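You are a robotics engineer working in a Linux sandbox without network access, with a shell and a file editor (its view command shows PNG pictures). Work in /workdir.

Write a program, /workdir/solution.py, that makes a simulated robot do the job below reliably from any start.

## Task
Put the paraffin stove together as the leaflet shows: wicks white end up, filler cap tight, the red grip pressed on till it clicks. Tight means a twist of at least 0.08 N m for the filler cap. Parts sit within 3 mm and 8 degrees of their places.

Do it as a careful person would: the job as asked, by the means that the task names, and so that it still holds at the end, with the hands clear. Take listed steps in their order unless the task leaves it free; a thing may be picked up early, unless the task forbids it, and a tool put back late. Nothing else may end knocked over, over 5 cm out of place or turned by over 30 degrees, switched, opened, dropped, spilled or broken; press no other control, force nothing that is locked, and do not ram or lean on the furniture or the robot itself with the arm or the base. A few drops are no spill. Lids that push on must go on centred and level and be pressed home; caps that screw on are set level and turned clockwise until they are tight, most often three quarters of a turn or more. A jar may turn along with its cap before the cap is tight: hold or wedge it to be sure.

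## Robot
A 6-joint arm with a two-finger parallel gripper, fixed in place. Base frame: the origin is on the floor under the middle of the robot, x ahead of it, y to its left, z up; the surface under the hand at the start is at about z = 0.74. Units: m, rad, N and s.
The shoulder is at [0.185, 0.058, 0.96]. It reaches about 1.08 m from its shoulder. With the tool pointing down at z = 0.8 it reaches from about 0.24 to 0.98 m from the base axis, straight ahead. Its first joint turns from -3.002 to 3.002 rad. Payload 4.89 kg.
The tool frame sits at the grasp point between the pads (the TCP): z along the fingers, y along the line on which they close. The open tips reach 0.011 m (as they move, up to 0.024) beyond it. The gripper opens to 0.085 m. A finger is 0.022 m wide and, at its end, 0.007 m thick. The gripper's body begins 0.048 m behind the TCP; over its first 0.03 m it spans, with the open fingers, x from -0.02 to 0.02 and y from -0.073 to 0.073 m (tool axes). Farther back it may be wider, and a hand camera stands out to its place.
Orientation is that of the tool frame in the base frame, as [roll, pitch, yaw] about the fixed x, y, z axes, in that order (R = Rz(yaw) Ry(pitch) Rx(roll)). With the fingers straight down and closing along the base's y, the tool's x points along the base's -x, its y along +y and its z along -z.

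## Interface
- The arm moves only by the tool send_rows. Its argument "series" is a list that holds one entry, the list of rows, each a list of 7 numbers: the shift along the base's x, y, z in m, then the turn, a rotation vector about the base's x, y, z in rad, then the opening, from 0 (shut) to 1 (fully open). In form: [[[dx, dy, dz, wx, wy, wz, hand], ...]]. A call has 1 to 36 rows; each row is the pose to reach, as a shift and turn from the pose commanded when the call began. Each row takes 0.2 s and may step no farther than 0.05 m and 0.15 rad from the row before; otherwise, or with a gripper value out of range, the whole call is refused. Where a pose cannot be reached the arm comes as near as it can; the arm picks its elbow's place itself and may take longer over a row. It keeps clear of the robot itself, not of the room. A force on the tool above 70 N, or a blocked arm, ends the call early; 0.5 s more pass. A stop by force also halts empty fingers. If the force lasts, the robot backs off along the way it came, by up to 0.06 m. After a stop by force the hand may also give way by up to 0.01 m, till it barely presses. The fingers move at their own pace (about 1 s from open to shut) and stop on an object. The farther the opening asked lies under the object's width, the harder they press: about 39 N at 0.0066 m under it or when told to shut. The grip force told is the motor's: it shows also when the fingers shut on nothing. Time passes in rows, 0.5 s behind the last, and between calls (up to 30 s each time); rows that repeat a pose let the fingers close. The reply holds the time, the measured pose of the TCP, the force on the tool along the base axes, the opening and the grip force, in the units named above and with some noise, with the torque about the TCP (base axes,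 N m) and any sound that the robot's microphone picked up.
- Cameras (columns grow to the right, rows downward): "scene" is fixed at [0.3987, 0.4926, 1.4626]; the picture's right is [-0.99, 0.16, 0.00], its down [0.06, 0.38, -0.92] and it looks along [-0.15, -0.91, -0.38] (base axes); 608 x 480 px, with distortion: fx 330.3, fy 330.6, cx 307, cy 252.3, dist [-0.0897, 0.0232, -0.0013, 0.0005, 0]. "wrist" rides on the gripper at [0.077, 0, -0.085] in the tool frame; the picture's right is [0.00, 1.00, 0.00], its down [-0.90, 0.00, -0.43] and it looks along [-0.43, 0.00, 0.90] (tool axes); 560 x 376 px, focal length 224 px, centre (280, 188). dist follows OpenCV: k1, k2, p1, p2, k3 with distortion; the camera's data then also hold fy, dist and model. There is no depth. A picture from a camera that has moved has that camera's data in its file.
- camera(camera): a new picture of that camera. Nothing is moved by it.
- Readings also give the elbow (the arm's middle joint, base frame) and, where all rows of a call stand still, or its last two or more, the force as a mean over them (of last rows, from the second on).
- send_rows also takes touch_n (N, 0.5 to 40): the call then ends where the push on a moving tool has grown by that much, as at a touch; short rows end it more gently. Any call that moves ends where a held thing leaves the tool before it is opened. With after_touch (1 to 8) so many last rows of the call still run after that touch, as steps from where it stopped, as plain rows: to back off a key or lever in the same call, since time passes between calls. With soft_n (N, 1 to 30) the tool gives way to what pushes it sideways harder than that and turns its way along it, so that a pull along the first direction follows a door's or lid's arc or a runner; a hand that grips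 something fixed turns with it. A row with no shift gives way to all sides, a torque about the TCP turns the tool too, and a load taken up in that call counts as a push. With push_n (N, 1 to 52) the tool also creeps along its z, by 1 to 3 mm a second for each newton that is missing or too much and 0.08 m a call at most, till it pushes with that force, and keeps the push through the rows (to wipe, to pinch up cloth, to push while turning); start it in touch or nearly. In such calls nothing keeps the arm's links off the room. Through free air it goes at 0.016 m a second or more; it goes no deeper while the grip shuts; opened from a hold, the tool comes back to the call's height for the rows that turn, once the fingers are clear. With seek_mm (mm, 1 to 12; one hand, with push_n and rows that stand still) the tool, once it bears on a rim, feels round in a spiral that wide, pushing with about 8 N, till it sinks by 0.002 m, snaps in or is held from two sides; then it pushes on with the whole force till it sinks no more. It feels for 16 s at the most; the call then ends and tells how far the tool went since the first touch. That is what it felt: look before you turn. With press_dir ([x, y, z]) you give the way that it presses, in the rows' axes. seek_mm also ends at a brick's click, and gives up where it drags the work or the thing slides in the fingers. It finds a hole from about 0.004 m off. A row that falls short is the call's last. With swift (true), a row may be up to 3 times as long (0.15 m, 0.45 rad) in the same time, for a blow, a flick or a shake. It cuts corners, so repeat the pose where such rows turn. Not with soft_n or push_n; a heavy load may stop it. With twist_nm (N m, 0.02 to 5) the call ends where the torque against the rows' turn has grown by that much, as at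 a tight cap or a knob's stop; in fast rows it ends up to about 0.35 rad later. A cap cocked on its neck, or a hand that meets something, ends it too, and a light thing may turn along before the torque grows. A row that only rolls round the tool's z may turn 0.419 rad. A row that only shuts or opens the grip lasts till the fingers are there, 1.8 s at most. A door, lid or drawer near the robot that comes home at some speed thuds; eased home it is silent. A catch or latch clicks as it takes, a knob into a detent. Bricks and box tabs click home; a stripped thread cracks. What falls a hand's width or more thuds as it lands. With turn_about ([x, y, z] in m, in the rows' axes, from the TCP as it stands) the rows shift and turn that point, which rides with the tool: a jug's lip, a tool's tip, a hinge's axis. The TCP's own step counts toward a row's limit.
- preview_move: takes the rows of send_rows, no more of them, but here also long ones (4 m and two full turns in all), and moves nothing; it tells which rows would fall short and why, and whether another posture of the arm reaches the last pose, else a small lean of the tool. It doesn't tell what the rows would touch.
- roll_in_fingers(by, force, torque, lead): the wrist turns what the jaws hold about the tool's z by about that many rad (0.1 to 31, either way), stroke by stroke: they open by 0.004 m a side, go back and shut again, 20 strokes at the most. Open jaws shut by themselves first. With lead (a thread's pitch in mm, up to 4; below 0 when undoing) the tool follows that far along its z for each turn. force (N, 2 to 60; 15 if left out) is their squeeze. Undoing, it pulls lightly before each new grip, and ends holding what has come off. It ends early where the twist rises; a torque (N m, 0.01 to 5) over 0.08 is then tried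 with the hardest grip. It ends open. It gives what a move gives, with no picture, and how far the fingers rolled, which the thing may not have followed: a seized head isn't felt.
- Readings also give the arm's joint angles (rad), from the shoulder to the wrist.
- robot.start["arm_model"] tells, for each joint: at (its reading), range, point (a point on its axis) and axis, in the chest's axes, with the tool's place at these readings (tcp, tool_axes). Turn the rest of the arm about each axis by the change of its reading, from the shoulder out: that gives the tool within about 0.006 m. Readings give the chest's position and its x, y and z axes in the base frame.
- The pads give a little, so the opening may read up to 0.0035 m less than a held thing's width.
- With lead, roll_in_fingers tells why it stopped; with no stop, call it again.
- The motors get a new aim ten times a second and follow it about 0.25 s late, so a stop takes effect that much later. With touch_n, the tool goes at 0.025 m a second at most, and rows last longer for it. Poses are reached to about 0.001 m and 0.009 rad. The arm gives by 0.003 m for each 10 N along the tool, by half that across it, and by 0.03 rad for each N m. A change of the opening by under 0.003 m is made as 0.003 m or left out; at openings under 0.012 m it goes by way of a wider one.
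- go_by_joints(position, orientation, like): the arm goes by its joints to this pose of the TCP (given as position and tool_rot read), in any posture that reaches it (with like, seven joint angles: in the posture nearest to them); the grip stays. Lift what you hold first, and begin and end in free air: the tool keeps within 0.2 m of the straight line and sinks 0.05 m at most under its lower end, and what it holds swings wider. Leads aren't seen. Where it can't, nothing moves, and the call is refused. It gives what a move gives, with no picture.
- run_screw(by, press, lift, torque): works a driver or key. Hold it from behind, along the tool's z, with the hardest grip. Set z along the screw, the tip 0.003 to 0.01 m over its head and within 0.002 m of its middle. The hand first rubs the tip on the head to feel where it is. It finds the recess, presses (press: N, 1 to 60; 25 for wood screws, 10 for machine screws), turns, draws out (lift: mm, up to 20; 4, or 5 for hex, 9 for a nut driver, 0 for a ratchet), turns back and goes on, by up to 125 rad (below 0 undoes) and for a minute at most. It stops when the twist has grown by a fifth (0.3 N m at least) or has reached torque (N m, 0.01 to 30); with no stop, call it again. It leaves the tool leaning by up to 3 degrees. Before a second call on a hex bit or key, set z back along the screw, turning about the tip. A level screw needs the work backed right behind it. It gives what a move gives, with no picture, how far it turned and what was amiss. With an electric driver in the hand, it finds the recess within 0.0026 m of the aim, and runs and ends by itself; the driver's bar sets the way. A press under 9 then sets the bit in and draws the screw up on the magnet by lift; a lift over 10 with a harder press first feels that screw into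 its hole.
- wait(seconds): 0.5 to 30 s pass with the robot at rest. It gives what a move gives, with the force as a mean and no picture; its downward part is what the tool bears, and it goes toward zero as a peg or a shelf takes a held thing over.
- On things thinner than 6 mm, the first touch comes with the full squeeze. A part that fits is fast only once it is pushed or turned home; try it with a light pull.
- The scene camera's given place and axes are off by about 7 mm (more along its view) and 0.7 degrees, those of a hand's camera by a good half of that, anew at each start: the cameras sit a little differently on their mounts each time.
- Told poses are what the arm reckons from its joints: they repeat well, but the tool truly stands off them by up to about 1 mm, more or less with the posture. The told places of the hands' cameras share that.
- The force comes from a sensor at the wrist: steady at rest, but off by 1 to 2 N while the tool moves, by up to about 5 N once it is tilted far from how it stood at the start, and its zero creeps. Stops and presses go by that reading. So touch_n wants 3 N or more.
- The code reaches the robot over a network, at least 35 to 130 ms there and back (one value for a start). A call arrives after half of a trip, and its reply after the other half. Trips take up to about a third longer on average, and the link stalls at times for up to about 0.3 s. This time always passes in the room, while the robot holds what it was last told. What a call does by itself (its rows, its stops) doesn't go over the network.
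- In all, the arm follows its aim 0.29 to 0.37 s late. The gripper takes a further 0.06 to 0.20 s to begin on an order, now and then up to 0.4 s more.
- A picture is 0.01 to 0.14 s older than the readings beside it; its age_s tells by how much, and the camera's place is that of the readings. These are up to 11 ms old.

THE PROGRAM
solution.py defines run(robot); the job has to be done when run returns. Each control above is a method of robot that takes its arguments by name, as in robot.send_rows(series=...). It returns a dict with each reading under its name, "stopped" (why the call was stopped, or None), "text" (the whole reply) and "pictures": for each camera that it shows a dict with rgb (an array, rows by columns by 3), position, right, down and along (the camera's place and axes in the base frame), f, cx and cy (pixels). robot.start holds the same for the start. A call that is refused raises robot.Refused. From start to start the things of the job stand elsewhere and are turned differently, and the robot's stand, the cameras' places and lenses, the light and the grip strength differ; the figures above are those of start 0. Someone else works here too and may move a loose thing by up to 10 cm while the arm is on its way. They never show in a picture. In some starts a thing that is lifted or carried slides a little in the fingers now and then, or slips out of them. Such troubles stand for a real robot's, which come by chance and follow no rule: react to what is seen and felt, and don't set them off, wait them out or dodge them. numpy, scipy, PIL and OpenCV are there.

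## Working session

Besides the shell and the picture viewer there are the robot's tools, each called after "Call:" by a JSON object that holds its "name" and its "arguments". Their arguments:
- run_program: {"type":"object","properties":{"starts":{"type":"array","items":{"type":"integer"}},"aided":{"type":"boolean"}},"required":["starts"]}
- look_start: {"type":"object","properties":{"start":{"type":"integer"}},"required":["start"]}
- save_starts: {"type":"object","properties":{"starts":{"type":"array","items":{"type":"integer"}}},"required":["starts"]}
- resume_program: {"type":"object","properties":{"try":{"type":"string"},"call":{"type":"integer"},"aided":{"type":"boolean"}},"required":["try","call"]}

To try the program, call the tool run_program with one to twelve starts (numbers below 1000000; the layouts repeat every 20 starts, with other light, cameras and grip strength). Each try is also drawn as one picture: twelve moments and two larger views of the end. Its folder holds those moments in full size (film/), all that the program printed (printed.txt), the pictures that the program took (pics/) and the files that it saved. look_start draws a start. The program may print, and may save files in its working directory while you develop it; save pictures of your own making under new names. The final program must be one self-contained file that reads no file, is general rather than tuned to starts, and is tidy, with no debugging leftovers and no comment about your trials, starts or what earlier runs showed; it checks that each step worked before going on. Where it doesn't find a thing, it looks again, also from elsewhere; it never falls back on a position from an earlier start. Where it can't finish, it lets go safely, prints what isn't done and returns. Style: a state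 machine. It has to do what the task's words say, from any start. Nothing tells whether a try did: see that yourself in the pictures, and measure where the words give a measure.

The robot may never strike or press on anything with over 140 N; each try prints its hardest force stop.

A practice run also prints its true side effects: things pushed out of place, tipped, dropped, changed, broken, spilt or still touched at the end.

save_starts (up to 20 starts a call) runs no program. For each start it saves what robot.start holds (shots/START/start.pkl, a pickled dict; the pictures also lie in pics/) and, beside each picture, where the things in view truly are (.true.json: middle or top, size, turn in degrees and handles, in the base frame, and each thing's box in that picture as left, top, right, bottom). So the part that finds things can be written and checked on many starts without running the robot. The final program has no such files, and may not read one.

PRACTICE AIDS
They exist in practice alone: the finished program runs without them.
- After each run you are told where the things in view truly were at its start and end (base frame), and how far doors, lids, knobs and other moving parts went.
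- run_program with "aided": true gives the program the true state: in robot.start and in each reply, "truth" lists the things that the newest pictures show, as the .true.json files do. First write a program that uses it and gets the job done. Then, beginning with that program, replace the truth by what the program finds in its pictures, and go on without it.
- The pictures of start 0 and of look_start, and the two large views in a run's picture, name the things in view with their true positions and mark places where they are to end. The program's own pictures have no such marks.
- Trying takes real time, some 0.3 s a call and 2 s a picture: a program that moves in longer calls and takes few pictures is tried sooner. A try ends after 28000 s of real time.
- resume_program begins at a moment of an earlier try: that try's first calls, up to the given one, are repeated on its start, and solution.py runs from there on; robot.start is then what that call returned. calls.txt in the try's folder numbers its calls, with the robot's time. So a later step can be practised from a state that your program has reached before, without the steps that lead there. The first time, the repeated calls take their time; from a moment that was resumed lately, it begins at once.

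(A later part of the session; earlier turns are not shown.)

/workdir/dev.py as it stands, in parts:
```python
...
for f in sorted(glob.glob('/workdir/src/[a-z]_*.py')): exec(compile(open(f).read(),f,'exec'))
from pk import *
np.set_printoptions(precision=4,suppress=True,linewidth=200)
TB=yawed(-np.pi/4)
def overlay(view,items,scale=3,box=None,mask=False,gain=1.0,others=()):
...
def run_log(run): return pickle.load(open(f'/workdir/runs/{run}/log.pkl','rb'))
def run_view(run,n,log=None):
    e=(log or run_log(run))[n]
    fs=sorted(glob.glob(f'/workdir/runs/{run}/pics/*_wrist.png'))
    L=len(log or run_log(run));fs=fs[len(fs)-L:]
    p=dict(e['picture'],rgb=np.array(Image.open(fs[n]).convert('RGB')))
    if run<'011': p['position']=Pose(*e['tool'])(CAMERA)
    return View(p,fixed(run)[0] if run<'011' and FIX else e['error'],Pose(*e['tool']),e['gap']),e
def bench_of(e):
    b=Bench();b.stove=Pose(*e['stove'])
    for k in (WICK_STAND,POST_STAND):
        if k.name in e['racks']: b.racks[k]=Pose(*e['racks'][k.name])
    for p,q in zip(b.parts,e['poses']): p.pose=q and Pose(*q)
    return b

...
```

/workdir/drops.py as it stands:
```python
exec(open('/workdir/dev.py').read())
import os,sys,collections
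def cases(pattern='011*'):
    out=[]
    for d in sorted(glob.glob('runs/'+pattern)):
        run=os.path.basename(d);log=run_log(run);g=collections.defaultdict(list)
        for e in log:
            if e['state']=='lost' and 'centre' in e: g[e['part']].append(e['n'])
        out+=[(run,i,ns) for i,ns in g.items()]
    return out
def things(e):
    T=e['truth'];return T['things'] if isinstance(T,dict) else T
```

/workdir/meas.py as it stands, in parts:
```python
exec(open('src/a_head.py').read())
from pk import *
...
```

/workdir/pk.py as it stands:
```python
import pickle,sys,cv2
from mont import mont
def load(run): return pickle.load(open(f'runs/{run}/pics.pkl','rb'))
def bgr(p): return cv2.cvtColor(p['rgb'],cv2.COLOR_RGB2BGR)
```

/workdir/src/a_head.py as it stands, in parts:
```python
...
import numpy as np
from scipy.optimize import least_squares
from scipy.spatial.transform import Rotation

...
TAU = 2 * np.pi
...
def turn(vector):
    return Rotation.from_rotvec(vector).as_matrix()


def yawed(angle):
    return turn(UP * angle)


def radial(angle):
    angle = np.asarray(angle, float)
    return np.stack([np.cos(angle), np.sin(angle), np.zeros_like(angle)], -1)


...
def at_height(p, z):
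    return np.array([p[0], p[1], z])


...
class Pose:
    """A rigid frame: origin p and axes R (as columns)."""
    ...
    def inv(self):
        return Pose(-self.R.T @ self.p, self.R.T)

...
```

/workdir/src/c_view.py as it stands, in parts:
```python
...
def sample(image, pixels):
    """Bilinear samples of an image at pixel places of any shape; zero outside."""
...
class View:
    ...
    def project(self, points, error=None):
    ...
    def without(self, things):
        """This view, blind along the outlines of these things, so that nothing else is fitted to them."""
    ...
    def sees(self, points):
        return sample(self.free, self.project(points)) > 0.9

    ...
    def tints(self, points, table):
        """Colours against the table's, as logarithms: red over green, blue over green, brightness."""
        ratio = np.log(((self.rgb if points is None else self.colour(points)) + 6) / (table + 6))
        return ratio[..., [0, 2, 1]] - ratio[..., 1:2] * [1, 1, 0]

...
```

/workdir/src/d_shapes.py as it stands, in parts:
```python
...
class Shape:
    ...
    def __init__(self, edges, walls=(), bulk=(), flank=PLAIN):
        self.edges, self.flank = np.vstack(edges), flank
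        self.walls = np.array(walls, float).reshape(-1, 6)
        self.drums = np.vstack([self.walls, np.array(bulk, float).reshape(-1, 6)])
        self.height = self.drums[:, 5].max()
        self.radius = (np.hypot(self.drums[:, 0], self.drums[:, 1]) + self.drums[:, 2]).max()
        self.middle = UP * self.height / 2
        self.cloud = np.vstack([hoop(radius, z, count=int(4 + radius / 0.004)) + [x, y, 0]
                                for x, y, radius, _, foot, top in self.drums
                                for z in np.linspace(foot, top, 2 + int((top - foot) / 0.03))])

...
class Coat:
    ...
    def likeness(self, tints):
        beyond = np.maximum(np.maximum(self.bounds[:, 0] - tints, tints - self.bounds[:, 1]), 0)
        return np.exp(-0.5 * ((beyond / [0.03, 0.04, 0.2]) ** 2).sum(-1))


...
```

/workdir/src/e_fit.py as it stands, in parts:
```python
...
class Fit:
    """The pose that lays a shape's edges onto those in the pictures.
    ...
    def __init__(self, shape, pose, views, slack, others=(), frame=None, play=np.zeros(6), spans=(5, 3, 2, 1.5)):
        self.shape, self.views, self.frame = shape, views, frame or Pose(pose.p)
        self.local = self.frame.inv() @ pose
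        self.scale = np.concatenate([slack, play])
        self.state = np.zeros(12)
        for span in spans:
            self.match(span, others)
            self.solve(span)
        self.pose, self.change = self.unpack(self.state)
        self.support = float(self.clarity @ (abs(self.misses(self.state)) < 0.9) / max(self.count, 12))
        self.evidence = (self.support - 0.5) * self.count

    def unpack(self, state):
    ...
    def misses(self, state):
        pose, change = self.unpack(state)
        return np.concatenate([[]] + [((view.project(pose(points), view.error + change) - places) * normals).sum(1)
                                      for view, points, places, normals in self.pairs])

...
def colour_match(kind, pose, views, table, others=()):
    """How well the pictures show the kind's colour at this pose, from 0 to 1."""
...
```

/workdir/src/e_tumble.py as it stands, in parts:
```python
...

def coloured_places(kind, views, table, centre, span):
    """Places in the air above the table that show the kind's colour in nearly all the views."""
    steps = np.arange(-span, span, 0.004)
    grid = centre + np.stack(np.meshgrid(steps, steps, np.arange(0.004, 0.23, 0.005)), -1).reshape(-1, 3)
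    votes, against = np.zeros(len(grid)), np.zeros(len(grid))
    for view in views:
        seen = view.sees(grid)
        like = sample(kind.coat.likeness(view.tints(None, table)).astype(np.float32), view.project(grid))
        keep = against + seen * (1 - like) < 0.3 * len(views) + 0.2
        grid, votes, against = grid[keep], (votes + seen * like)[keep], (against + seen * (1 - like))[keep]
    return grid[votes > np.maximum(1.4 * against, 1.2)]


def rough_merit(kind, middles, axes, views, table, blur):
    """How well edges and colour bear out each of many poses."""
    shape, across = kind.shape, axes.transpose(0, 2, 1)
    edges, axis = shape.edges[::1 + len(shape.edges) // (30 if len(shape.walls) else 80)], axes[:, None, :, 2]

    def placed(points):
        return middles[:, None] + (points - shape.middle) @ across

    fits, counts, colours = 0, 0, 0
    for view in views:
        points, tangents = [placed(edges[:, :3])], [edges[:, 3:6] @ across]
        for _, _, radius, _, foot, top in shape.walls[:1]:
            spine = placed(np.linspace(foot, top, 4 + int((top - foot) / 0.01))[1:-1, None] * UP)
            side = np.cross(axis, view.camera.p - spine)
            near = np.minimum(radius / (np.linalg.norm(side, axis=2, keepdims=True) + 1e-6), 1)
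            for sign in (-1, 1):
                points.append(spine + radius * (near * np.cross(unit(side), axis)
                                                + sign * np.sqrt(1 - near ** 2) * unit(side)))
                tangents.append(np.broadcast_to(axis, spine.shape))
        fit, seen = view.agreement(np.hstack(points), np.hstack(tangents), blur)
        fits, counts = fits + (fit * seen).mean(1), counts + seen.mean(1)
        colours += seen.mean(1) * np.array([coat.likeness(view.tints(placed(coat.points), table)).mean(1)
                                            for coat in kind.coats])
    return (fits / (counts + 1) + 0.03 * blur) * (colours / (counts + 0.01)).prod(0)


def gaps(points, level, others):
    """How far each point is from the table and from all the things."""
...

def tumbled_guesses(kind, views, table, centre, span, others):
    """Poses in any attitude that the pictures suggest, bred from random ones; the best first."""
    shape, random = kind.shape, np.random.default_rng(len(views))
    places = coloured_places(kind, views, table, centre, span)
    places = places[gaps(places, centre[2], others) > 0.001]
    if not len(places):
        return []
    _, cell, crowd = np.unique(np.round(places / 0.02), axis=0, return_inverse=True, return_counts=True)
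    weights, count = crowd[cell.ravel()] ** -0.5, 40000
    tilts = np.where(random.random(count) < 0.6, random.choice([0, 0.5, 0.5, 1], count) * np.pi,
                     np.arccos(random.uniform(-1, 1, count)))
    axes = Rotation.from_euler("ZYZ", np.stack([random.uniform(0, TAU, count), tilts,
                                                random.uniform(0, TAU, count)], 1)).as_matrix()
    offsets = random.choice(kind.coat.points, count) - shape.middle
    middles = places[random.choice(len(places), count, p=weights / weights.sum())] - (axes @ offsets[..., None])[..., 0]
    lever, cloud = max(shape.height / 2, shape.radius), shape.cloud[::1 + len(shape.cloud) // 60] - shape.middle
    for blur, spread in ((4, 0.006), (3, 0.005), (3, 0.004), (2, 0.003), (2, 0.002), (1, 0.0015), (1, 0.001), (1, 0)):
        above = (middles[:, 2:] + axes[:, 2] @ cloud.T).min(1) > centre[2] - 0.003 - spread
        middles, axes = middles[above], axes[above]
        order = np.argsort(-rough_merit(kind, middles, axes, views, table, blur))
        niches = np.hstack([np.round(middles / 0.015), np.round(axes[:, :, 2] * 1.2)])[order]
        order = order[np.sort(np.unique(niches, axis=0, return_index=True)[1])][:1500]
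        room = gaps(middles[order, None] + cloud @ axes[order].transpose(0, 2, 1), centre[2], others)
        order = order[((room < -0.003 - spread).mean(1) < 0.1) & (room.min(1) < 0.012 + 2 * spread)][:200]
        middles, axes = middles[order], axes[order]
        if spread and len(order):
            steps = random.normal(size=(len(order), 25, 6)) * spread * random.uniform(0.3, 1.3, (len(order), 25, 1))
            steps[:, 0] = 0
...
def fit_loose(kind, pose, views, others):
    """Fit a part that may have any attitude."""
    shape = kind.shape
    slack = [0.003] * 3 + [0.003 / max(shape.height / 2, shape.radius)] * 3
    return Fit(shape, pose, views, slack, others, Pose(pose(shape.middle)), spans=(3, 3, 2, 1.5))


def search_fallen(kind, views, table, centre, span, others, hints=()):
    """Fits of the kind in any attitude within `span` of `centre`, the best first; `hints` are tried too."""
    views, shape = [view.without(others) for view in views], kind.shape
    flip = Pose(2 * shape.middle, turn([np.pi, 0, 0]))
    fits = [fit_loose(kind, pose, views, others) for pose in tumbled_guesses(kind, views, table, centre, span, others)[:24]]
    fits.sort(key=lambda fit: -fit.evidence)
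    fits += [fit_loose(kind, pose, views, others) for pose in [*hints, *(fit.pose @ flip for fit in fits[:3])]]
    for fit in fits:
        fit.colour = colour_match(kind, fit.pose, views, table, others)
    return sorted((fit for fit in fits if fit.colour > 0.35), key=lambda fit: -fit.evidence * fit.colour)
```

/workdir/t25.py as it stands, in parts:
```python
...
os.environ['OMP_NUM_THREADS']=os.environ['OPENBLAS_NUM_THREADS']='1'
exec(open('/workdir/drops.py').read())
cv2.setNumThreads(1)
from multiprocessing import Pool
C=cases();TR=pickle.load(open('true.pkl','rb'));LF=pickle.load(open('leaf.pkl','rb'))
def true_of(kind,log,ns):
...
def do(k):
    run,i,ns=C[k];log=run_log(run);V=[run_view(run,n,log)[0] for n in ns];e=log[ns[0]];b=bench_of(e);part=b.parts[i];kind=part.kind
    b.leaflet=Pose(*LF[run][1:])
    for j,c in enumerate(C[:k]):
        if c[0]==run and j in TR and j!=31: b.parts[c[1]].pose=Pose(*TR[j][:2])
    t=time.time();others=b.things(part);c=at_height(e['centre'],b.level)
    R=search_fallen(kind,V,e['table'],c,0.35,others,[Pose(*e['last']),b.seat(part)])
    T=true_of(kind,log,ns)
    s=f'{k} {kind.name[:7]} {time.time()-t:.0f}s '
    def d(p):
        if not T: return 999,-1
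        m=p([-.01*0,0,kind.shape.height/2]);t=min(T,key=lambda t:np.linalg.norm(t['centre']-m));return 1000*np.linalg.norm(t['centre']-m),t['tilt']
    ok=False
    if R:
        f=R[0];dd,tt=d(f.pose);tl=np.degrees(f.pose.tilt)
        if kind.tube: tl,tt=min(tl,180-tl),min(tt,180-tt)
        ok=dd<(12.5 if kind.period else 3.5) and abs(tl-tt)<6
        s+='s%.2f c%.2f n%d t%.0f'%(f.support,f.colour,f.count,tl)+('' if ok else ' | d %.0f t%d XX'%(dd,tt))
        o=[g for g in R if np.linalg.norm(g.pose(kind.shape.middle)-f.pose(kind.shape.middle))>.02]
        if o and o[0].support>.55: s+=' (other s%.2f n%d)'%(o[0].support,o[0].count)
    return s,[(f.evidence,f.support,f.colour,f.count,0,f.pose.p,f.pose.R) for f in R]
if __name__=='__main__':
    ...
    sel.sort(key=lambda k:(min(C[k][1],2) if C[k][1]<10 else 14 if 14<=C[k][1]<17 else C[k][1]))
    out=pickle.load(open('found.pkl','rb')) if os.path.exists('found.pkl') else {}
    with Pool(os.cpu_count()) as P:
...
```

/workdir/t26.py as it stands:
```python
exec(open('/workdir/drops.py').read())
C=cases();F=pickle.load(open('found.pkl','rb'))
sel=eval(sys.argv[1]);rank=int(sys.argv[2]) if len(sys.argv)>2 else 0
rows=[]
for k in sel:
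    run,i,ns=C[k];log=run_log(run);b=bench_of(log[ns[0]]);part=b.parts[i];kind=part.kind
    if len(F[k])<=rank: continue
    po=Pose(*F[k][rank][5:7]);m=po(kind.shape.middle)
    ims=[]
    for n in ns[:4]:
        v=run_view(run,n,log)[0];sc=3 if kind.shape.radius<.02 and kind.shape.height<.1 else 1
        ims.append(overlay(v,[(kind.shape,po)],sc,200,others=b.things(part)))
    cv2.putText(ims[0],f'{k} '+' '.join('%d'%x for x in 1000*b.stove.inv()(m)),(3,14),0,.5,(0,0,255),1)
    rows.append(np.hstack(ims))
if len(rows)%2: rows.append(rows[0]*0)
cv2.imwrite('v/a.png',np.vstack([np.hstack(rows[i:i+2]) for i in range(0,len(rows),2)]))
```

View /workdir/start0/pics/000_scene.png

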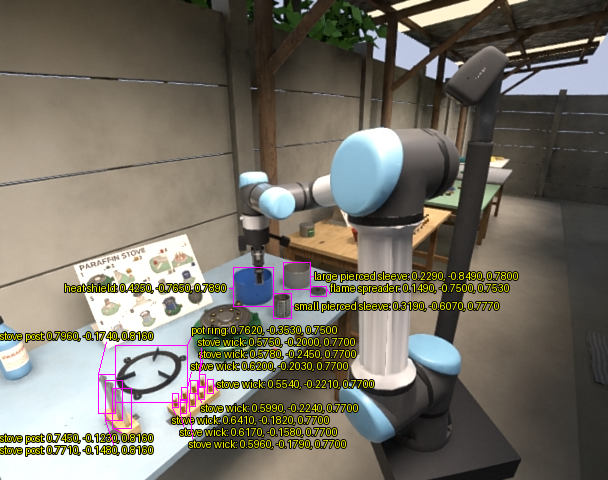

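```bash
cd /workdir; for r in runs/009* runs/010*; do if grep -q "left the tool" $r/trace.txt; then echo "== $r"; grep -B9 -A2 -m1 "left the tool" $r/trace.txt | cut -c1-170; fi; done; for r in runs/011*; do echo $r $(grep -c "left the tool" $r/trace.txt); done
```

```text
== runs/009_start20
   pic 43
     fit LARGE_SLEEVE sup 0.75 240 [-0.2 0.0 0.0 0.0 0.0 0.0] 
     colour 0.91
take large sleeve#12
      t425.7 [284.8 -832.7 853.0] F [0.4, 0.3, 1.4] gap 18.9 
      t428.0 [284.9 -832.9 822.7] F [1.2, -0.2, 1.5] gap 18.9 
      t429.6 [284.9 -832.9 822.6] F [0.9, -0.2, 1.4] gap 3.9 
carry large sleeve#12
      t430.9 [284.9 -832.7 837.6] F [-0.1, -0.1, -1.6] gap 3.9 
      t432.9 [285.2 -833.1 1029.6] F [0.2, 0.7, -0.1] gap 0.0 heard: thud | stopped in row 7: the held thing left the tool; the commanded pose is now the measured one
  !! Trouble('stopped in row 7: the held thing left the tool; the commanded pose is now the measured one')
recover large sleeve#12
== runs/009_start22
   pic 18
     fit WICK sup 0.91 44 [0.6 0.2 0.0 0.0 0.0 0.0] 
     colour 1.00
take wick#4
      t207.9 [656.5 -166.4 829.6] F [0.3, 0.0, 0.4] gap 22.7 
      t208.9 [657.4 -166.1 829.7] F [0.2, -0.7, 0.4] gap 22.7 
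      t210.7 [657.2 -166.9 807.8] F [0.7, -0.6, 0.0] gap 22.7 
      t212.0 [657.2 -166.9 807.9] F [0.5, -0.4, 0.2] gap 10.4 
carry wick#4
      t213.9 [657.3 -166.7 848.0] F [0.3, -0.3, 0.0] gap 0.0 stopped in row 7: the held thing left the tool; the commanded pose is now the measured one
  !! Trouble("the wick didn't come up freely")
recover wick#4
== runs/009_start25
   pic 24
     fit WICK sup 0.93 44 [0.3 -0.1 0.0 0.0 0.0 0.0] 
     colour 1.00
take wick#6
      t279.6 [625.1 -360.6 829.2] F [-0.2, -1.0, 1.2] gap 22.8 
      t281.5 [624.8 -360.5 807.0] F [-0.5, -0.8, 1.1] gap 22.8 
      t282.9 [625.2 -361.0 807.3] F [0.6, -1.6, 1.1] gap 10.1 
carry wick#6
      t285.1 [625.3 -360.6 847.3] F [-0.5, -0.4, -0.5] gap 10.1 
      t287.7 [629.8 -506.9 944.6] F [-0.6, -0.7, 0.7] gap 0.0 heard: thud | stopped in row 10: the held thing left the tool; the commanded pose is now the measured one
  !! Trouble('stopped in row 10: the held thing left the tool; the commanded pose is now the measured one')
recover wick#6
== runs/010_start34
   pic 19
     fit WICK sup 0.91 44 [0.1 0.4 0.0 0.0 0.0 0.0] 
     colour 1.00
take wick#4
      t229.3 [621.1 -272.2 830.0] F [0.0, -1.0, 0.1] gap 22.8 
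      t231.3 [620.9 -272.3 808.1] F [-0.1, -0.3, 0.0] gap 22.8 
      t232.8 [620.9 -272.3 808.1] F [-0.2, -0.2, 0.2] gap 10.4 
carry wick#4
      t234.9 [620.9 -272.2 848.3] F [-0.1, -0.4, -0.7] gap 10.4 
      t237.8 [542.9 -481.9 945.7] F [-0.3, -0.4, -0.3] gap 0.0 heard: thud | stopped in row 11: the held thing left the tool; the commanded pose is now the measured one
  !! Trouble('stopped in row 11: the held thing left the tool; the commanded pose is now the measured one')
      t239.4 [500.5 -439.6 1009.9] F [-0.3, -0.6, -0.9] gap 0.0 
runs/011_start40 0
runs/011_start41 0
runs/011_start42 0
runs/011_start43 2
runs/011_start44 0
runs/011_start45 0
runs/011_start46 0
runs/011_start47 0
runs/011_start48 0
runs/011_start49 1
runs/011_start50 0
runs/011_start51 0
```

```bash
cd /workdir; timeout 570 python3 t25.py "range(2,10)"
```

```text
1 wick 6s s0.82 c0.66 n56 t1 ; 2 wick 6s s0.86 c0.72 n116 t0 ; 3 wick 6s s0.80 c0.96 n257 t88 ; 11 wick 6s s0.89 c1.00 n198 t90 (other s0.59 n223) ; 12 wick 6s s0.83 c0.52 n108 t1 ; 13 wick 6s s0.84 c0.76 n139 t1 (other s0.60 n210) ; 19 wick 6s s0.84 c0.87 n162 t90 ; 20 wick 6s s0.63 c1.00 n115 t137 | d 111 t0 XX (other s0.80 n64) ; 21 wick 6s s0.60 c1.00 n118 t127 | d 114 t0 XX ; 29 wick 5s s0.76 c0.99 n105 t130 | d 116 t0 XX (other s0.60 n133) ; 30 wick 5s s0.63 c0.98 n103 t131 | d 116 t0 XX ; 31 wick 5s s0.69 c0.85 n118 t120 | d 141 t0 XX ; 37 wick 6s s0.88 c0.99 n320 t89 (other s0.73 n120) ; 38 wick 6s s0.90 c1.00 n325 t92 (other s0.87 n277) ; 39 wick 6s s0.86 c1.00 n211 t104 (other s0.87 n51) ; 46 wick 6s s0.91 c0.67 n116 t1 (other s0.63 n152) ; 47 wick 6s s0.94 c0.86 n249 t119 ; 48 wick 6s s0.71 c1.00 n134 t142 | d 79 t118 XX (other s1.00 n73) ; 55 wick 6s s0.79 c0.54 n108 t1 (other s0.60 n160) ; 56 wick 6s s0.77 c0.92 n152 t98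 (other s0.64 n73) ; 57 wick 6s s0.70 c0.63 n183 t86 | d 4 t90 XX (other s0.66 n148) ; 64 wick 6s s0.87 c0.65 n91 t2 ; 65 wick 6s s0.91 c0.63 n110 t2 ; 66 wick 6s s0.71 c0.97 n170 t130 | d 114 t0 XX (other s0.91 n113) ; 72 wick 6s s0.68 c0.73 n116 t100 | d 6 t91 XX ; 73 wick 6s s0.76 c0.92 n115 t134 | d 119 t0 XX (other s0.93 n61) ; 74 wick 6s s0.87 c0.85 n251 t88 (other s0.74 n124) ; 82 wick 6s s0.79 c0.67 n228 t1 (other s0.69 n132) ; 83 wick 6s s0.74 c0.92 n90 t93 (other s0.60 n133) ; 84 wick 6s s0.72 c0.89 n97 t130 | d 144 t0 XX (other s0.77 n63) ; 91 wick 5s s0.30 c0.39 n86 t112 | d 107 t0 XX ; 92 wick 6s s0.77 c0.53 n111 t0 ; 93 wick 6s s0.88 c0.60 n106 t2 ; 100 wick 6s s0.81 c0.67 n269 t86 (other s0.72 n114) ; 101 wick 5s s0.79 c0.97 n119 t133 | d 146 t0 XX (other s0.72 n43) ; 102 wick 5s s0.71 c0.79 n191 t96 | d 6 t90 XX (other s0.71 n97) ; 
```

```bash
cd /workdir; python3 t26.py "[20,29,31,48,66,84,57,102]"
```

```text
(no output)
```

View /workdir/v/a.png

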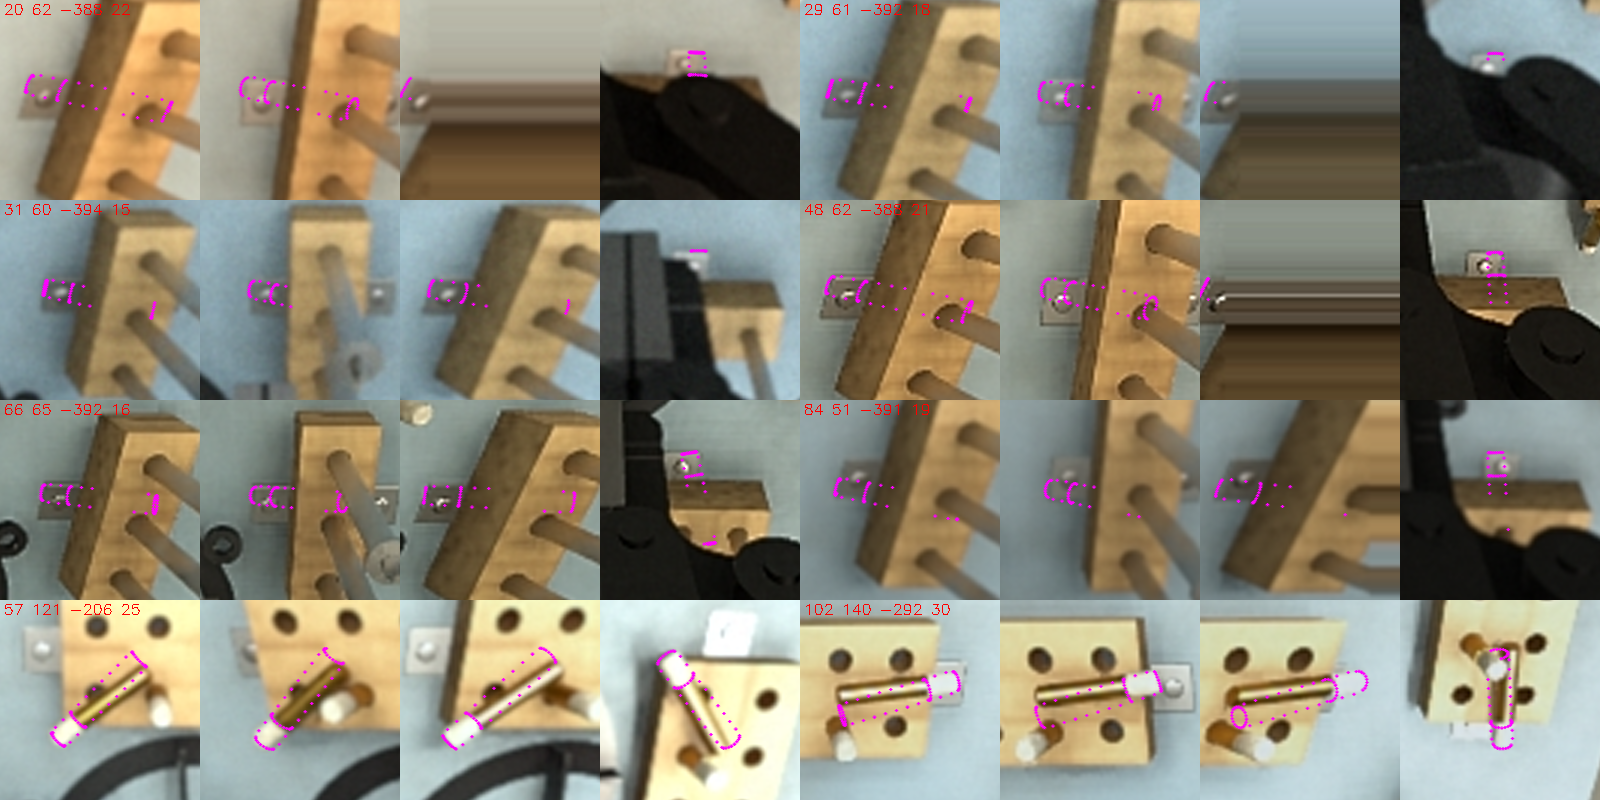

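```bash
cd /workdir; python3 - <<'E'
import re
s=open('src/e_fit.py').read()
s=s.replace('''        self.support = float(self.clarity @ (abs(self.misses(self.state)) < 0.9) / max(self.count, 12))
        self.evidence = (self.support - 0.5) * self.count
''','''        self.borne = self.clarity * (abs(self.misses(self.state)) < 0.9)
        self.support = float(self.borne.sum() / max(self.count, 12))

    def evidence(self):
        """Edge length borne out less edge length missed, counting model edges that coincide only once."""
        shares = [[]]
        for _, _, places, _ in self.pairs:
            _, cell, crowd = np.unique(np.round(places / 3) @ [1, 1000], return_inverse=True, return_counts=True)
            shares.append(1 / crowd[cell])
        return float(np.concatenate(shares) @ (self.borne - 0.45))
''')
open('src/e_fit.py','w').write(s)
s=open('src/d_shapes.py').read()
s=s.replace("for z in np.linspace(foot, top, 2 + int((top - foot) / 0.03))])","for z in np.linspace(foot, top, 2 + int((top - foot) / max(radius, 0.012) * 1.5))])")
open('src/d_shapes.py','w').write(s)
s=open('src/e_tumble.py').read()
i=s.index('def search_fallen')
s=s[:i]+'''def rests(shape, pose, level, others):
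    """Whether a thing could lie like this: sunk into nothing, and borne on all sides of its middle."""
    points = pose(shape.cloud)
    gap = gaps(points, level, others)
    touching = points[gap < np.where(points[:, 2] - level < 0.004, 0.003, 0.006)] - pose(shape.middle)
    ways = radial(np.arange(12) * TAU / 12)
    return gap.min() > -0.006 and (touching @ ways.T).max(0, initial=-1).min() > -0.005


def search_fallen(kind, views, table, centre, span, others, nests=(), hints=()):
    """Fits of the kind in any attitude within `span` of `centre`, the best first.

    `nests` are poses in holes that it may have dropped into, and `hints` further poses to try.
    """
    shape, blinded = kind.shape, [view.without(others) for view in views]
    guesses = tumbled_guesses(kind, blinded, table, centre, span, others)[:24]
    fits = sorted((fit_loose(kind, pose, blinded, others) for pose in [*guesses, *hints]), key=lambda fit: -fit.evidence())
    for pose in [fit.pose for fit in fits[:4]]:
        level = Pose(at_height(pose(shape.middle), centre[2]), yawed(pose.yaw))
        flip = Pose(2 * shape.middle, turn([np.pi, 0, 0]))
        rivals = [pose @ flip] if kind.rod else [pose @ flip, level, level @ flip]
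        fits += [fit_loose(kind, rival, blinded, others) for rival in rivals]
    for fit in fits:
        fit.merit = fit.evidence() * (1 if rests(shape, fit.pose, centre[2], others) else 0.3)
    for pose in nests:
        fits.append(Fit(shape, pose, views, [0.001, 0.001, 0.002, 0.02, 0.02, 0.02], others, spans=(3, 2, 1.5)))
        fits[-1].merit = 1.5 * fits[-1].evidence()
    for fit in fits:
        fit.colour = colour_match(kind, fit.pose, views, table, others)
    return sorted((fit for fit in fits if fit.colour > 0.35 and fit.merit > 0), key=lambda fit: -fit.merit * fit.colour)
'''
open('src/e_tumble.py','w').write(s)
s=open('t25.py').read()
s=s.replace("(f.evidence,f.support","(f.merit,f.support").replace("s+='s%.2f c%.2f n%d t%.0f'%(f.support,f.colour,f.count,tl)","s+='s%.2f c%.2f e%d t%.0f'%(f.support,f.colour,f.merit,tl)").replace("if o and o[0].support>.55: s+=' (other s%.2f n%d)'%(o[0].support,o[0].count)","if o and o[0].merit>.4*f.merit: s+=' (other s%.2f e%d)'%(o[0].support,o[0].merit)").replace("{time.time()-t:.0f}s ","")
open('t25.py','w').write(s)
E
timeout 575 python3 t25.py "list(range(0,10))+[11]"
```

```text
9 filler  s0.86 c1.00 e95 t1 | d 999 t-1 XX ; 27 filler  s0.76 c1.00 e60 t1 | d 999 t-1 XX ; 45 filler  s0.87 c1.00 e100 t0 | d 999 t-1 XX ; 53 filler  s0.75 c0.70 e50 t176 | d 1 t0 XX ; 63 filler  s0.84 c1.00 e55 t7 | d 999 t-1 XX ; 70 filler  s0.80 c0.96 e76 t0 | d 999 t-1 XX ; 80 filler  s0.78 c1.00 e33 t174 | d 999 t-1 XX ; 90 filler  s0.75 c1.00 e66 t0 | d 999 t-1 XX ; 99 filler  s0.89 c1.00 e76 t177 ; 0 red gri s0.86 c1.00 e113 t0 | d 999 t-1 XX ; 10 red gri s0.91 c1.00 e60 t91 | d 999 t-1 XX ; 28 red gri s0.93 c0.93 e67 t176 | d 999 t-1 XX ; 36 red gri  ; 54 red gri s0.89 c0.93 e63 t90 ; 71 red gri s0.97 c1.00 e76 t178 | d 999 t-1 XX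 ; 81 red gri s0.84 c0.93 e54 t90 | d 999 t-1 XX ; 1 wick s0.73 c0.62 e31 t0 ; 2 wick s0.89 c0.58 e48 t0 ; 3 wick s0.81 c0.96 e34 t91 ; 11 wick s0.88 c1.00 e41 t90 ; 12 wick s0.92 c0.52 e50 t0 ; 13 wick s0.84 c0.81 e41 t1 ; 19 wick s0.82 c0.85 e33 t91 ; 20 wick s0.66 c0.60 e29 t0 ; 21 wick s0.66 c0.87 e8 t137 | d 112 t0 XX ; 29 wick s0.60 c1.00 e10 t88 ; 30 wick s0.75 c0.91 e9 t17 | d 12 t21 XX (other s0.60 e6) ; 31 wick s0.58 c0.51 e0 t123 | d 167 t0 XX ; 37 wick s0.89 c0.99 e68 t89 ; 38 wick s0.89 c1.00 e64 t91 (other s0.88 e56) ; 39 wick s0.85 c1.00 e39 t102 ; 46 wick s0.95 c0.64 e60 t0 ; 47 wick s0.94 c0.84 e63 t119 ; 48 wick s0.89 c0.65 e48 t0 ; 55 wick s0.81 c0.50 e44 t0 ; 56 wick s0.80 c0.88 e32 t94 ; 57 wick s0.81 c0.53 e34 t92 ; 64 wick s0.92 c0.64 e52 t0 ; 65 wick s0.94 c0.58 e57 t1 ; 66 wick s0.91 c0.59 e52 t1 ; 72 wick s0.55 c0.65 e8 t147 | d 18 t0 XX (other s0.51 e6) ; 73 wick s0.83 c0.60 e45 t0 ; 74 wick s0.87 c0.85 e67 t88 ; 82 wick s0.66 c0.88 e1 t130 | d 119 t0 XX ; 83 wick s0.76 c0.96 e17 t93 (other s0.63 e8) ; 84 wick s0.70 c0.56 e32 t0 ; 91 wick s0.58 c0.63 e2 t123 | d 25 t0 XX (other s0.54 e2) ; 92 wick s0.84 c0.49 e49 t1 ; 93 wick s0.87 c0.48 e45 t1 ; 100 wick s0.80 c0.66 e57 t87 ; 101 wick s0.68 c0.55 e31 t0 ; 102 wick s0.69 c0.81 e24 t85 | d 5 t90 XX ; 5 flame s s0.69 c1.00 e13 t165 | d 6 t0 XX ; 15 flame s s0.95 c1.00 e152 t2 ; 23 flame s s0.68 c0.96 e14 t9 | d 73 t37 XX ; 41 flame s s0.58 c0.89 e32 t175 | d 1657 t151 XX ; 59 flame s s0.86 c1.00 e116 t2 ; 76 flame s s0.95 c1.00 e233 t0 ; 86 flame s s0.89 c1.00 e202 t1 ; 95 flame s s0.91 c1.00 e215 t0 ; 
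```

```bash
cd /workdir; cat > t27.py <<'E'
exec(open('/workdir/drops.py').read())
C=cases();F=pickle.load(open('found.pkl','rb'));TR=pickle.load(open('true.pkl','rb'))
rows=[]
for k in eval(sys.argv[1]):
    run,i,ns=C[k];log=run_log(run);b=bench_of(log[ns[0]]);part=b.parts[i];kind=part.kind
    po=Pose(*TR[k][:2]) if k in TR else Pose(*F[k][0][5:7]);m=po(kind.shape.middle)
    ims=[]
    for n in ns[:4]:
        v=run_view(run,n,log)[0];sc=3 if kind.shape.radius<.02 and kind.shape.height<.1 else 2 if kind.shape.radius<.04 and kind.shape.height<.1 else 1
        im=overlay(v,[(kind.shape,Pose(*F[k][0][5:7]))] if F.get(k) else [],sc,None,others=b.things(part))
        c=(v.project(m)+.5)*sc;ims.append(cv2.getRectSubPix(im,(200,200),(float(c[0]),float(c[1]))))
    cv2.putText(ims[0],f'{k} '+' '.join('%d'%x for x in 1000*b.stove.inv()(m))+' t%d'%np.degrees(po.tilt),(3,14),0,.5,(0,0,255),1)
    rows.append(np.hstack(ims))
if len(rows)%2: rows.append(rows[0]*0)
cv2.imwrite('v/a.png',np.vstack([np.hstack(rows[i:i+2]) for i in range(0,len(rows),2)]))
E
python3 t27.py "[53,80,5,23,21,30,72,82,91,31]"
```

```text
(no output)
```

View /workdir/v/a.png

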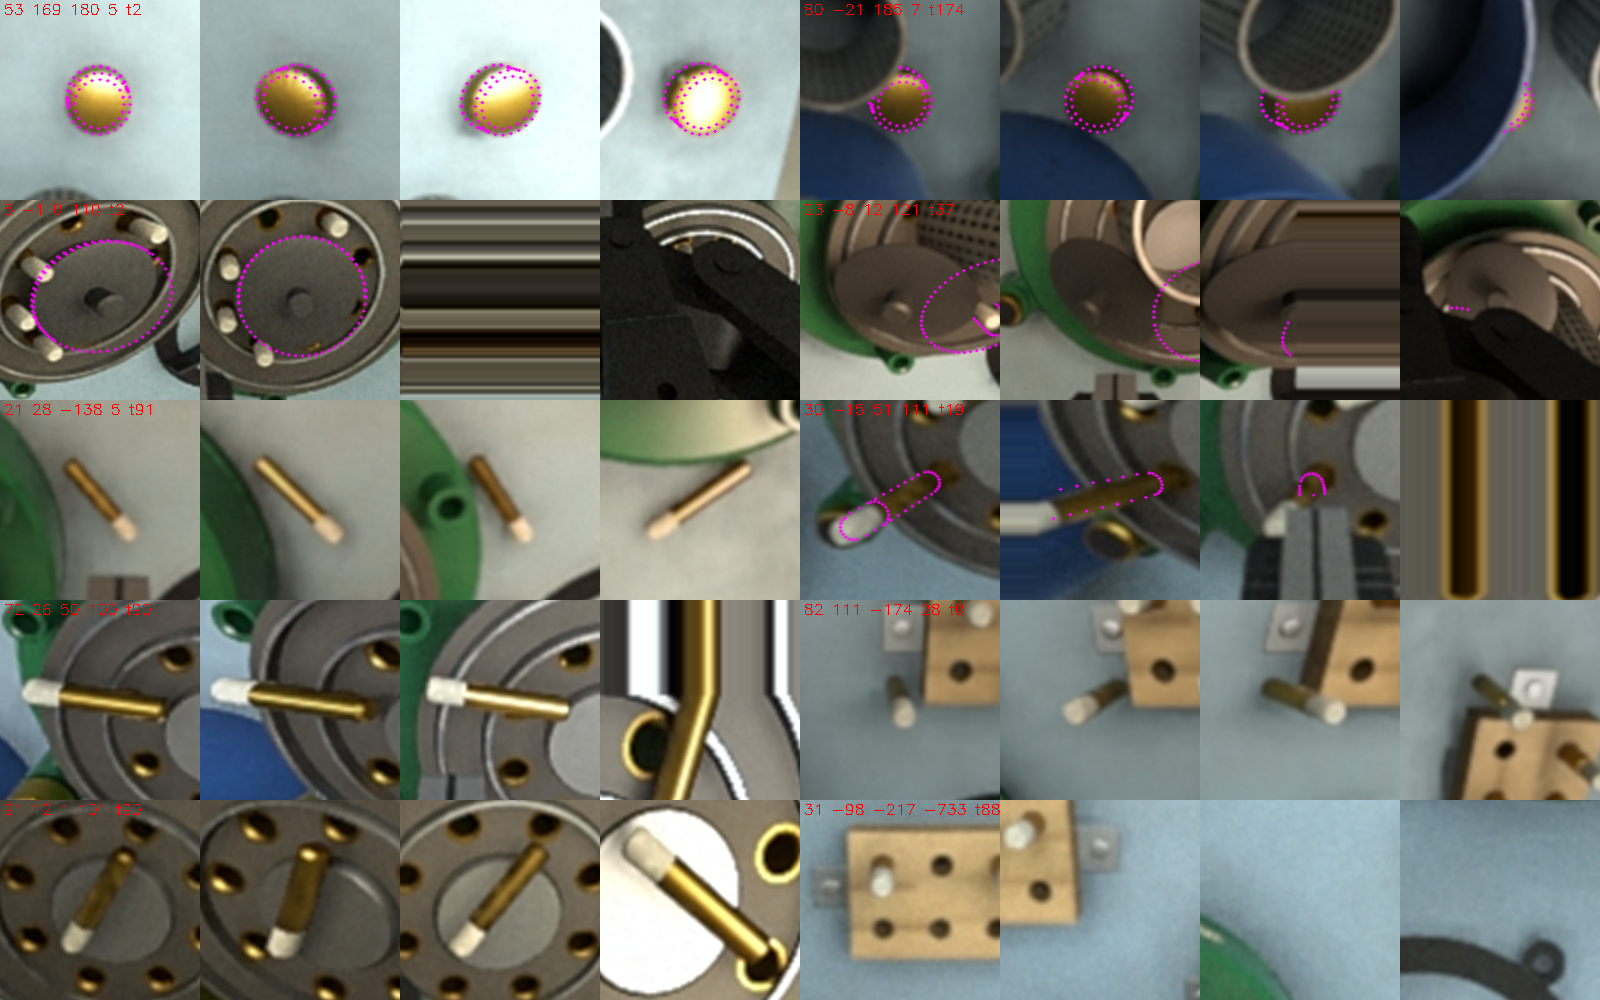

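```bash
cd /workdir; cat > t28.py <<'E'
exec(open('/workdir/drops.py').read())
C=cases();F=pickle.load(open('found.pkl','rb'));TR=pickle.load(open('true.pkl','rb'));LF=pickle.load(open('leaf.pkl','rb'))
for k in eval(sys.argv[1]):
    run,i,ns=C[k];log=run_log(run);e=log[ns[0]];b=bench_of(e);part=b.parts[i];kind=part.kind;V=[run_view(run,n,log)[0] for n in ns]
    b.leaflet=Pose(*LF[run][1:])
    for j,c in enumerate(C[:k]):
        if c[0]==run and j in TR and j!=31: b.parts[c[1]].pose=Pose(*TR[j][:2])
    others=b.things(part);c=at_height(e['centre'],b.level);po=Pose(*TR[k][:2]);B=[v.without(others) for v in V];tb=e['table']
    pl=coloured_places(kind,B,tb,c,.35);pl=pl[gaps(pl,c[2],others)>.001]
    d=np.linalg.norm(pl[:,None]-po(kind.coat.points),axis=2).min(1)
    f=fit_loose(kind,po,B,others);f0=fit_loose(kind,po,V,others)
    print(k,kind.name,'places',len(pl),'cells',len(np.unique(np.round(pl/.02),axis=0)),'near',(d<.005).sum(),'rough',[round(float(rough_merit(kind,po(kind.shape.middle)[None],po.R[None],B,tb,bl)[0]),3) for bl in (4,2,1)],
      'fit s%.2f e%.0f c%.2f'%(f.support,f.evidence(),colour_match(kind,f.pose,V,tb,others)),'unblind s%.2f e%.0f'%(f0.support,f0.evidence()),'rests',rests(kind.shape,f.pose,c[2],others),'gap %.1f'%(1000*gaps(f.pose(kind.shape.cloud),c[2],others).min()))
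    for co in kind.coats[:2]: print('    ',[np.round(v.tints(po(co.points),tb)[v.sees(po(co.points))].mean(0),2).tolist() for v in V if v.sees(po(co.points)).any()])
E
python3 t28.py "[21,30,72,82,91,29,83,5,23]"
```

```text
21 wick places 54713 cells 2113 near 12 rough [0.147, 0.135, 0.162] fit s0.84 e53 c0.87 unblind s0.84 e53 rests True gap 0.3
     [[0.17, -0.16, 0.25], [0.16, -0.16, 0.27], [0.16, -0.15, 0.33], [0.16, -0.16, 0.29], [0.15, -0.15, 0.37]]
     [[0.33, -0.7, -0.35], [0.2, -0.46, 0.05], [0.35, -0.79, -0.56], [0.21, -0.29, 0.12], [0.33, -0.73, -0.25]]
30 wick places 82781 cells 2222 near 1 rough [0.106, 0.093, 0.11] fit s0.65 e7 c0.97 unblind s0.72 e22 rests False gap -7.0
     [[0.15, -0.15, -0.02], [0.15, -0.16, 0.08]]
     [[0.39, -1.01, -1.26], [0.38, -1.01, -1.19], [0.37, -0.81, -1.15], [0.38, -0.96, -1.08]]
72 wick places 84550 cells 2337 near 8 rough [0.114, 0.09, 0.095] fit s0.78 e24 c0.88 unblind s0.80 e53 rests True gap 1.5
     [[0.14, -0.15, 0.03], [0.12, -0.12, 0.16], [0.14, -0.15, 0.16], [0.13, -0.13, 0.12]]
     [[0.29, -0.83, -0.44], [0.28, -0.85, -0.54], [0.19, -0.34, -0.01], [0.27, -0.66, -0.38], [0.33, -0.99, -0.65]]
82 wick places 103241 cells 2483 near 16 rough [0.081, 0.091, 0.145] fit s0.79 e38 c0.62 unblind s0.77 e39 rests True gap 1.7
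     [[0.14, -0.14, 0.17], [0.15, -0.15, 0.18], [0.14, -0.14, 0.18], [0.14, -0.15, 0.11], [0.15, -0.15, 0.27]]
     [[0.14, -0.23, -0.52], [0.24, -0.41, -0.75], [0.19, -0.5, -0.65], [0.17, -0.46, -0.68], [0.23, -0.39, -0.62]]
91 wick places 41826 cells 1591 near 13 rough [0.189, 0.178, 0.209] fit s0.85 e56 c0.98 unblind s0.90 e80 rests True gap -0.6
     [[0.15, -0.17, -0.13], [0.16, -0.15, -0.11], [0.16, -0.17, 0.08], [0.17, -0.17, 0.05], [0.16, -0.15, 0.05]]
     [[0.37, -1.07, -1.23], [0.38, -1.13, -1.18], [0.35, -0.87, -0.69], [0.24, -0.74, -0.1], [0.38, -1.1, -1.24]]
29 wick places 89683 cells 2401 near 11 rough [0.154, 0.123, 0.129] fit s0.66 e13 c1.00 unblind s0.68 e28 rests True gap -3.4
     [[0.16, -0.15, 0.06], [0.16, -0.17, 0.0], [0.15, -0.15, 0.14], [0.15, -0.17, -0.07], [0.16, -0.16, 0.03]]
     [[0.36, -0.85, -0.58], [0.35, -0.91, -0.69], [0.22, -0.47, 0.02], [0.37, -1.0, -0.9], [0.34, -0.89, -0.56]]
83 wick places 74501 cells 2075 near 9 rough [0.121, 0.104, 0.12] fit s0.77 e18 c0.97 unblind s0.73 e36 rests True gap 0.2
     [[0.15, -0.15, -0.04], [0.16, -0.19, -0.14], [0.18, -0.21, -0.02]]
     [[0.38, -1.05, -0.97], [0.38, -1.06, -0.91], [0.36, -0.86, -0.96], [0.36, -0.96, -0.48], [0.36, -0.86, -0.62]]
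5 flame spreader places 67572 cells 2365 near 32 rough [0.156, 0.139, 0.154] fit s0.59 e12 c1.00 unblind s0.66 e33 rests True gap -1.0
     [[0.14, -0.09, -0.79], [0.14, -0.09, -0.86]]
23 flame spreader places 91246 cells 3326 near 27 rough [0.134, 0.124, 0.144] fit s0.77 e15 c1.00 unblind s0.78 e37 rests True gap -1.2
     [[0.18, -0.13, -0.85], [0.16, -0.12, -1.11], [0.18, -0.14, -0.97], [0.18, -0.11, -0.73], [0.16, -0.11, -1.01]]
```

```bash
cd /workdir; python3 - <<'E'
s=open('src/e_tumble.py').read()
a=s.index('def coloured_places');b=s.index('def rough_merit')
s=s[:a]+'''class Hull:
    """The free places above the table that show a coat's colour in nearly all the views."""

    STEP = 0.004

    def __init__(self, coat, views, table, centre, span, others):
        self.corner = centre - [span, span, 0]
        self.cells = np.zeros((int(2 * span / self.STEP),) * 2 + (56,), bool)
        places = self.corner + self.STEP * (np.argwhere(~self.cells) + 0.5)
        votes, against = np.zeros((2, len(places)))
        for view in views:
            pixels = view.project(places)
            seen = sample(view.free, pixels)
            like = sample(coat.likeness(view.tints(None, table)).astype(np.float32), pixels)
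            votes, against = votes + seen * like, against + seen * (1 - like)
            keep = against < 0.3 * len(views) + 0.5
            places, votes, against = places[keep], votes[keep], against[keep]
        keep = votes > np.maximum(1.2 * against, 1.2)
        keep[keep] = gaps(places[keep], centre[2], others) > 0
        self.places, self.votes = places[keep], votes[keep]
        self.cells[self.index(self.places)] = True
        self.cells = binary_dilation(self.cells)

    def index(self, points):
        steps = np.clip((points - self.corner) / self.STEP, 0, np.array(self.cells.shape) - 1).astype(int)
        return tuple(np.moveaxis(steps, -1, 0))

    def share(self, points):
        return self.cells[self.index(points)].mean(-1)


def rarity(points):
    """Weights that keep a large crowd of points from drowning a small one."""
    _, cell, crowd = np.unique(np.round(points / 0.02) @ [1, 1e3, 1e6], return_inverse=True, return_counts=True)
    return crowd[cell] ** -0.7


def draw(random, weights, count):
    return random.choice(len(weights), count, p=weights / weights.sum())


'''+s[b:]
a=s.index('def tumbled_guesses');b=s.index('    lever, cloud = max')
s=s[:a]+'''def coloured_guesses(kind, hulls, random, count=40000):
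    """Middles and axes of random poses that put the kind's colours where the views show them."""
    shape, found = kind.shape, []
    weights = rarity(hulls[0].places) * hulls[0].votes ** 2
    tilts = np.where(random.random(count) < 0.6, random.choice([0, 0.5, 0.5, 1], count) * np.pi,
                     np.arccos(random.uniform(-1, 1, count)))
    spins = random.uniform(0, TAU, (2, count))
    axes = Rotation.from_euler("ZYZ", np.stack([spins[0], tilts, spins[1]], 1)).as_matrix()
    skins = [(coat.points - shape.middle) @ axes.transpose(0, 2, 1) for coat in kind.coats]
    depth = (axes[:, 2] @ (shape.cloud[::1 + len(shape.cloud) // 60] - shape.middle).T).min(1)
    for k in range(24):
        middles = hulls[0].places[draw(random, weights, count)] - skins[0][:, k % skins[0].shape[1]]
        keep = middles[:, 2] + depth > hulls[0].corner[2] - 0.006
        for hull, skin in zip(hulls, skins):
            keep[keep] = hull.share(middles[keep, None] + skin[keep]) > 0.6
        found.append((middles[keep], axes[keep]))
    middles, axes = map(np.concatenate, zip(*found))
    keep = np.unique(draw(random, rarity(middles), count)) if len(middles) else []
    return middles[keep], axes[keep]


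def tumbled_guesses(kind, views, table, centre, span, others):
    """Poses in any attitude that the pictures suggest, bred from random ones; the best first."""
    shape, random = kind.shape, np.random.default_rng(len(views))
    hulls = [Hull(coat, views, table, centre, span, others) for coat in kind.coats]
    if not len(hulls[0].places):
        return []
    middles, axes = coloured_guesses(kind, hulls, random)
'''+s[b:]
s=s.replace('''        middles, axes = middles[above], axes[above]
''','''        if not above.any():
            return []
        middles, axes = middles[above], axes[above]
''')
open('src/e_tumble.py','w').write(s)
s=open('src/a_head.py').read()
s=s.replace("from scipy.optimize import least_squares\n","from scipy.ndimage import binary_dilation\n")
open('src/a_head.py','w').write(s)
s=open('dev.py').read()
s=s.replace("from pk import *","from pk import *\nfrom scipy.optimize import least_squares")
open('dev.py','w').write(s)
E
time timeout 575 python3 t25.py "1" "[21,30,72,82,91,29,83,5,23,57,102,31]"; python3 t27.py "[99,28,71,10,41,36]"
```

```text
Traceback (most recent call last):
  File "/workdir/t25.py", line 33, in <module>
    sel=[k for k,c in enumerate(C) if len(sys.argv)<2 or c[1] in eval(sys.argv[1])]
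                                                         ^^^^^^^^^^^^^^^^^^^^^^^^^
TypeError: argument of type 'int' is not iterable

real	0m0.413s
user	0m0.352s
sys	0m0.056s
Traceback (most recent call last):
  File "/workdir/t27.py", line 6, in <module>
    po=Pose(*TR[k][:2]) if k in TR else Pose(*F[k][0][5:7]);m=po(kind.shape.middle)
                                              ~~~~^^^
IndexError: list index out of range
```

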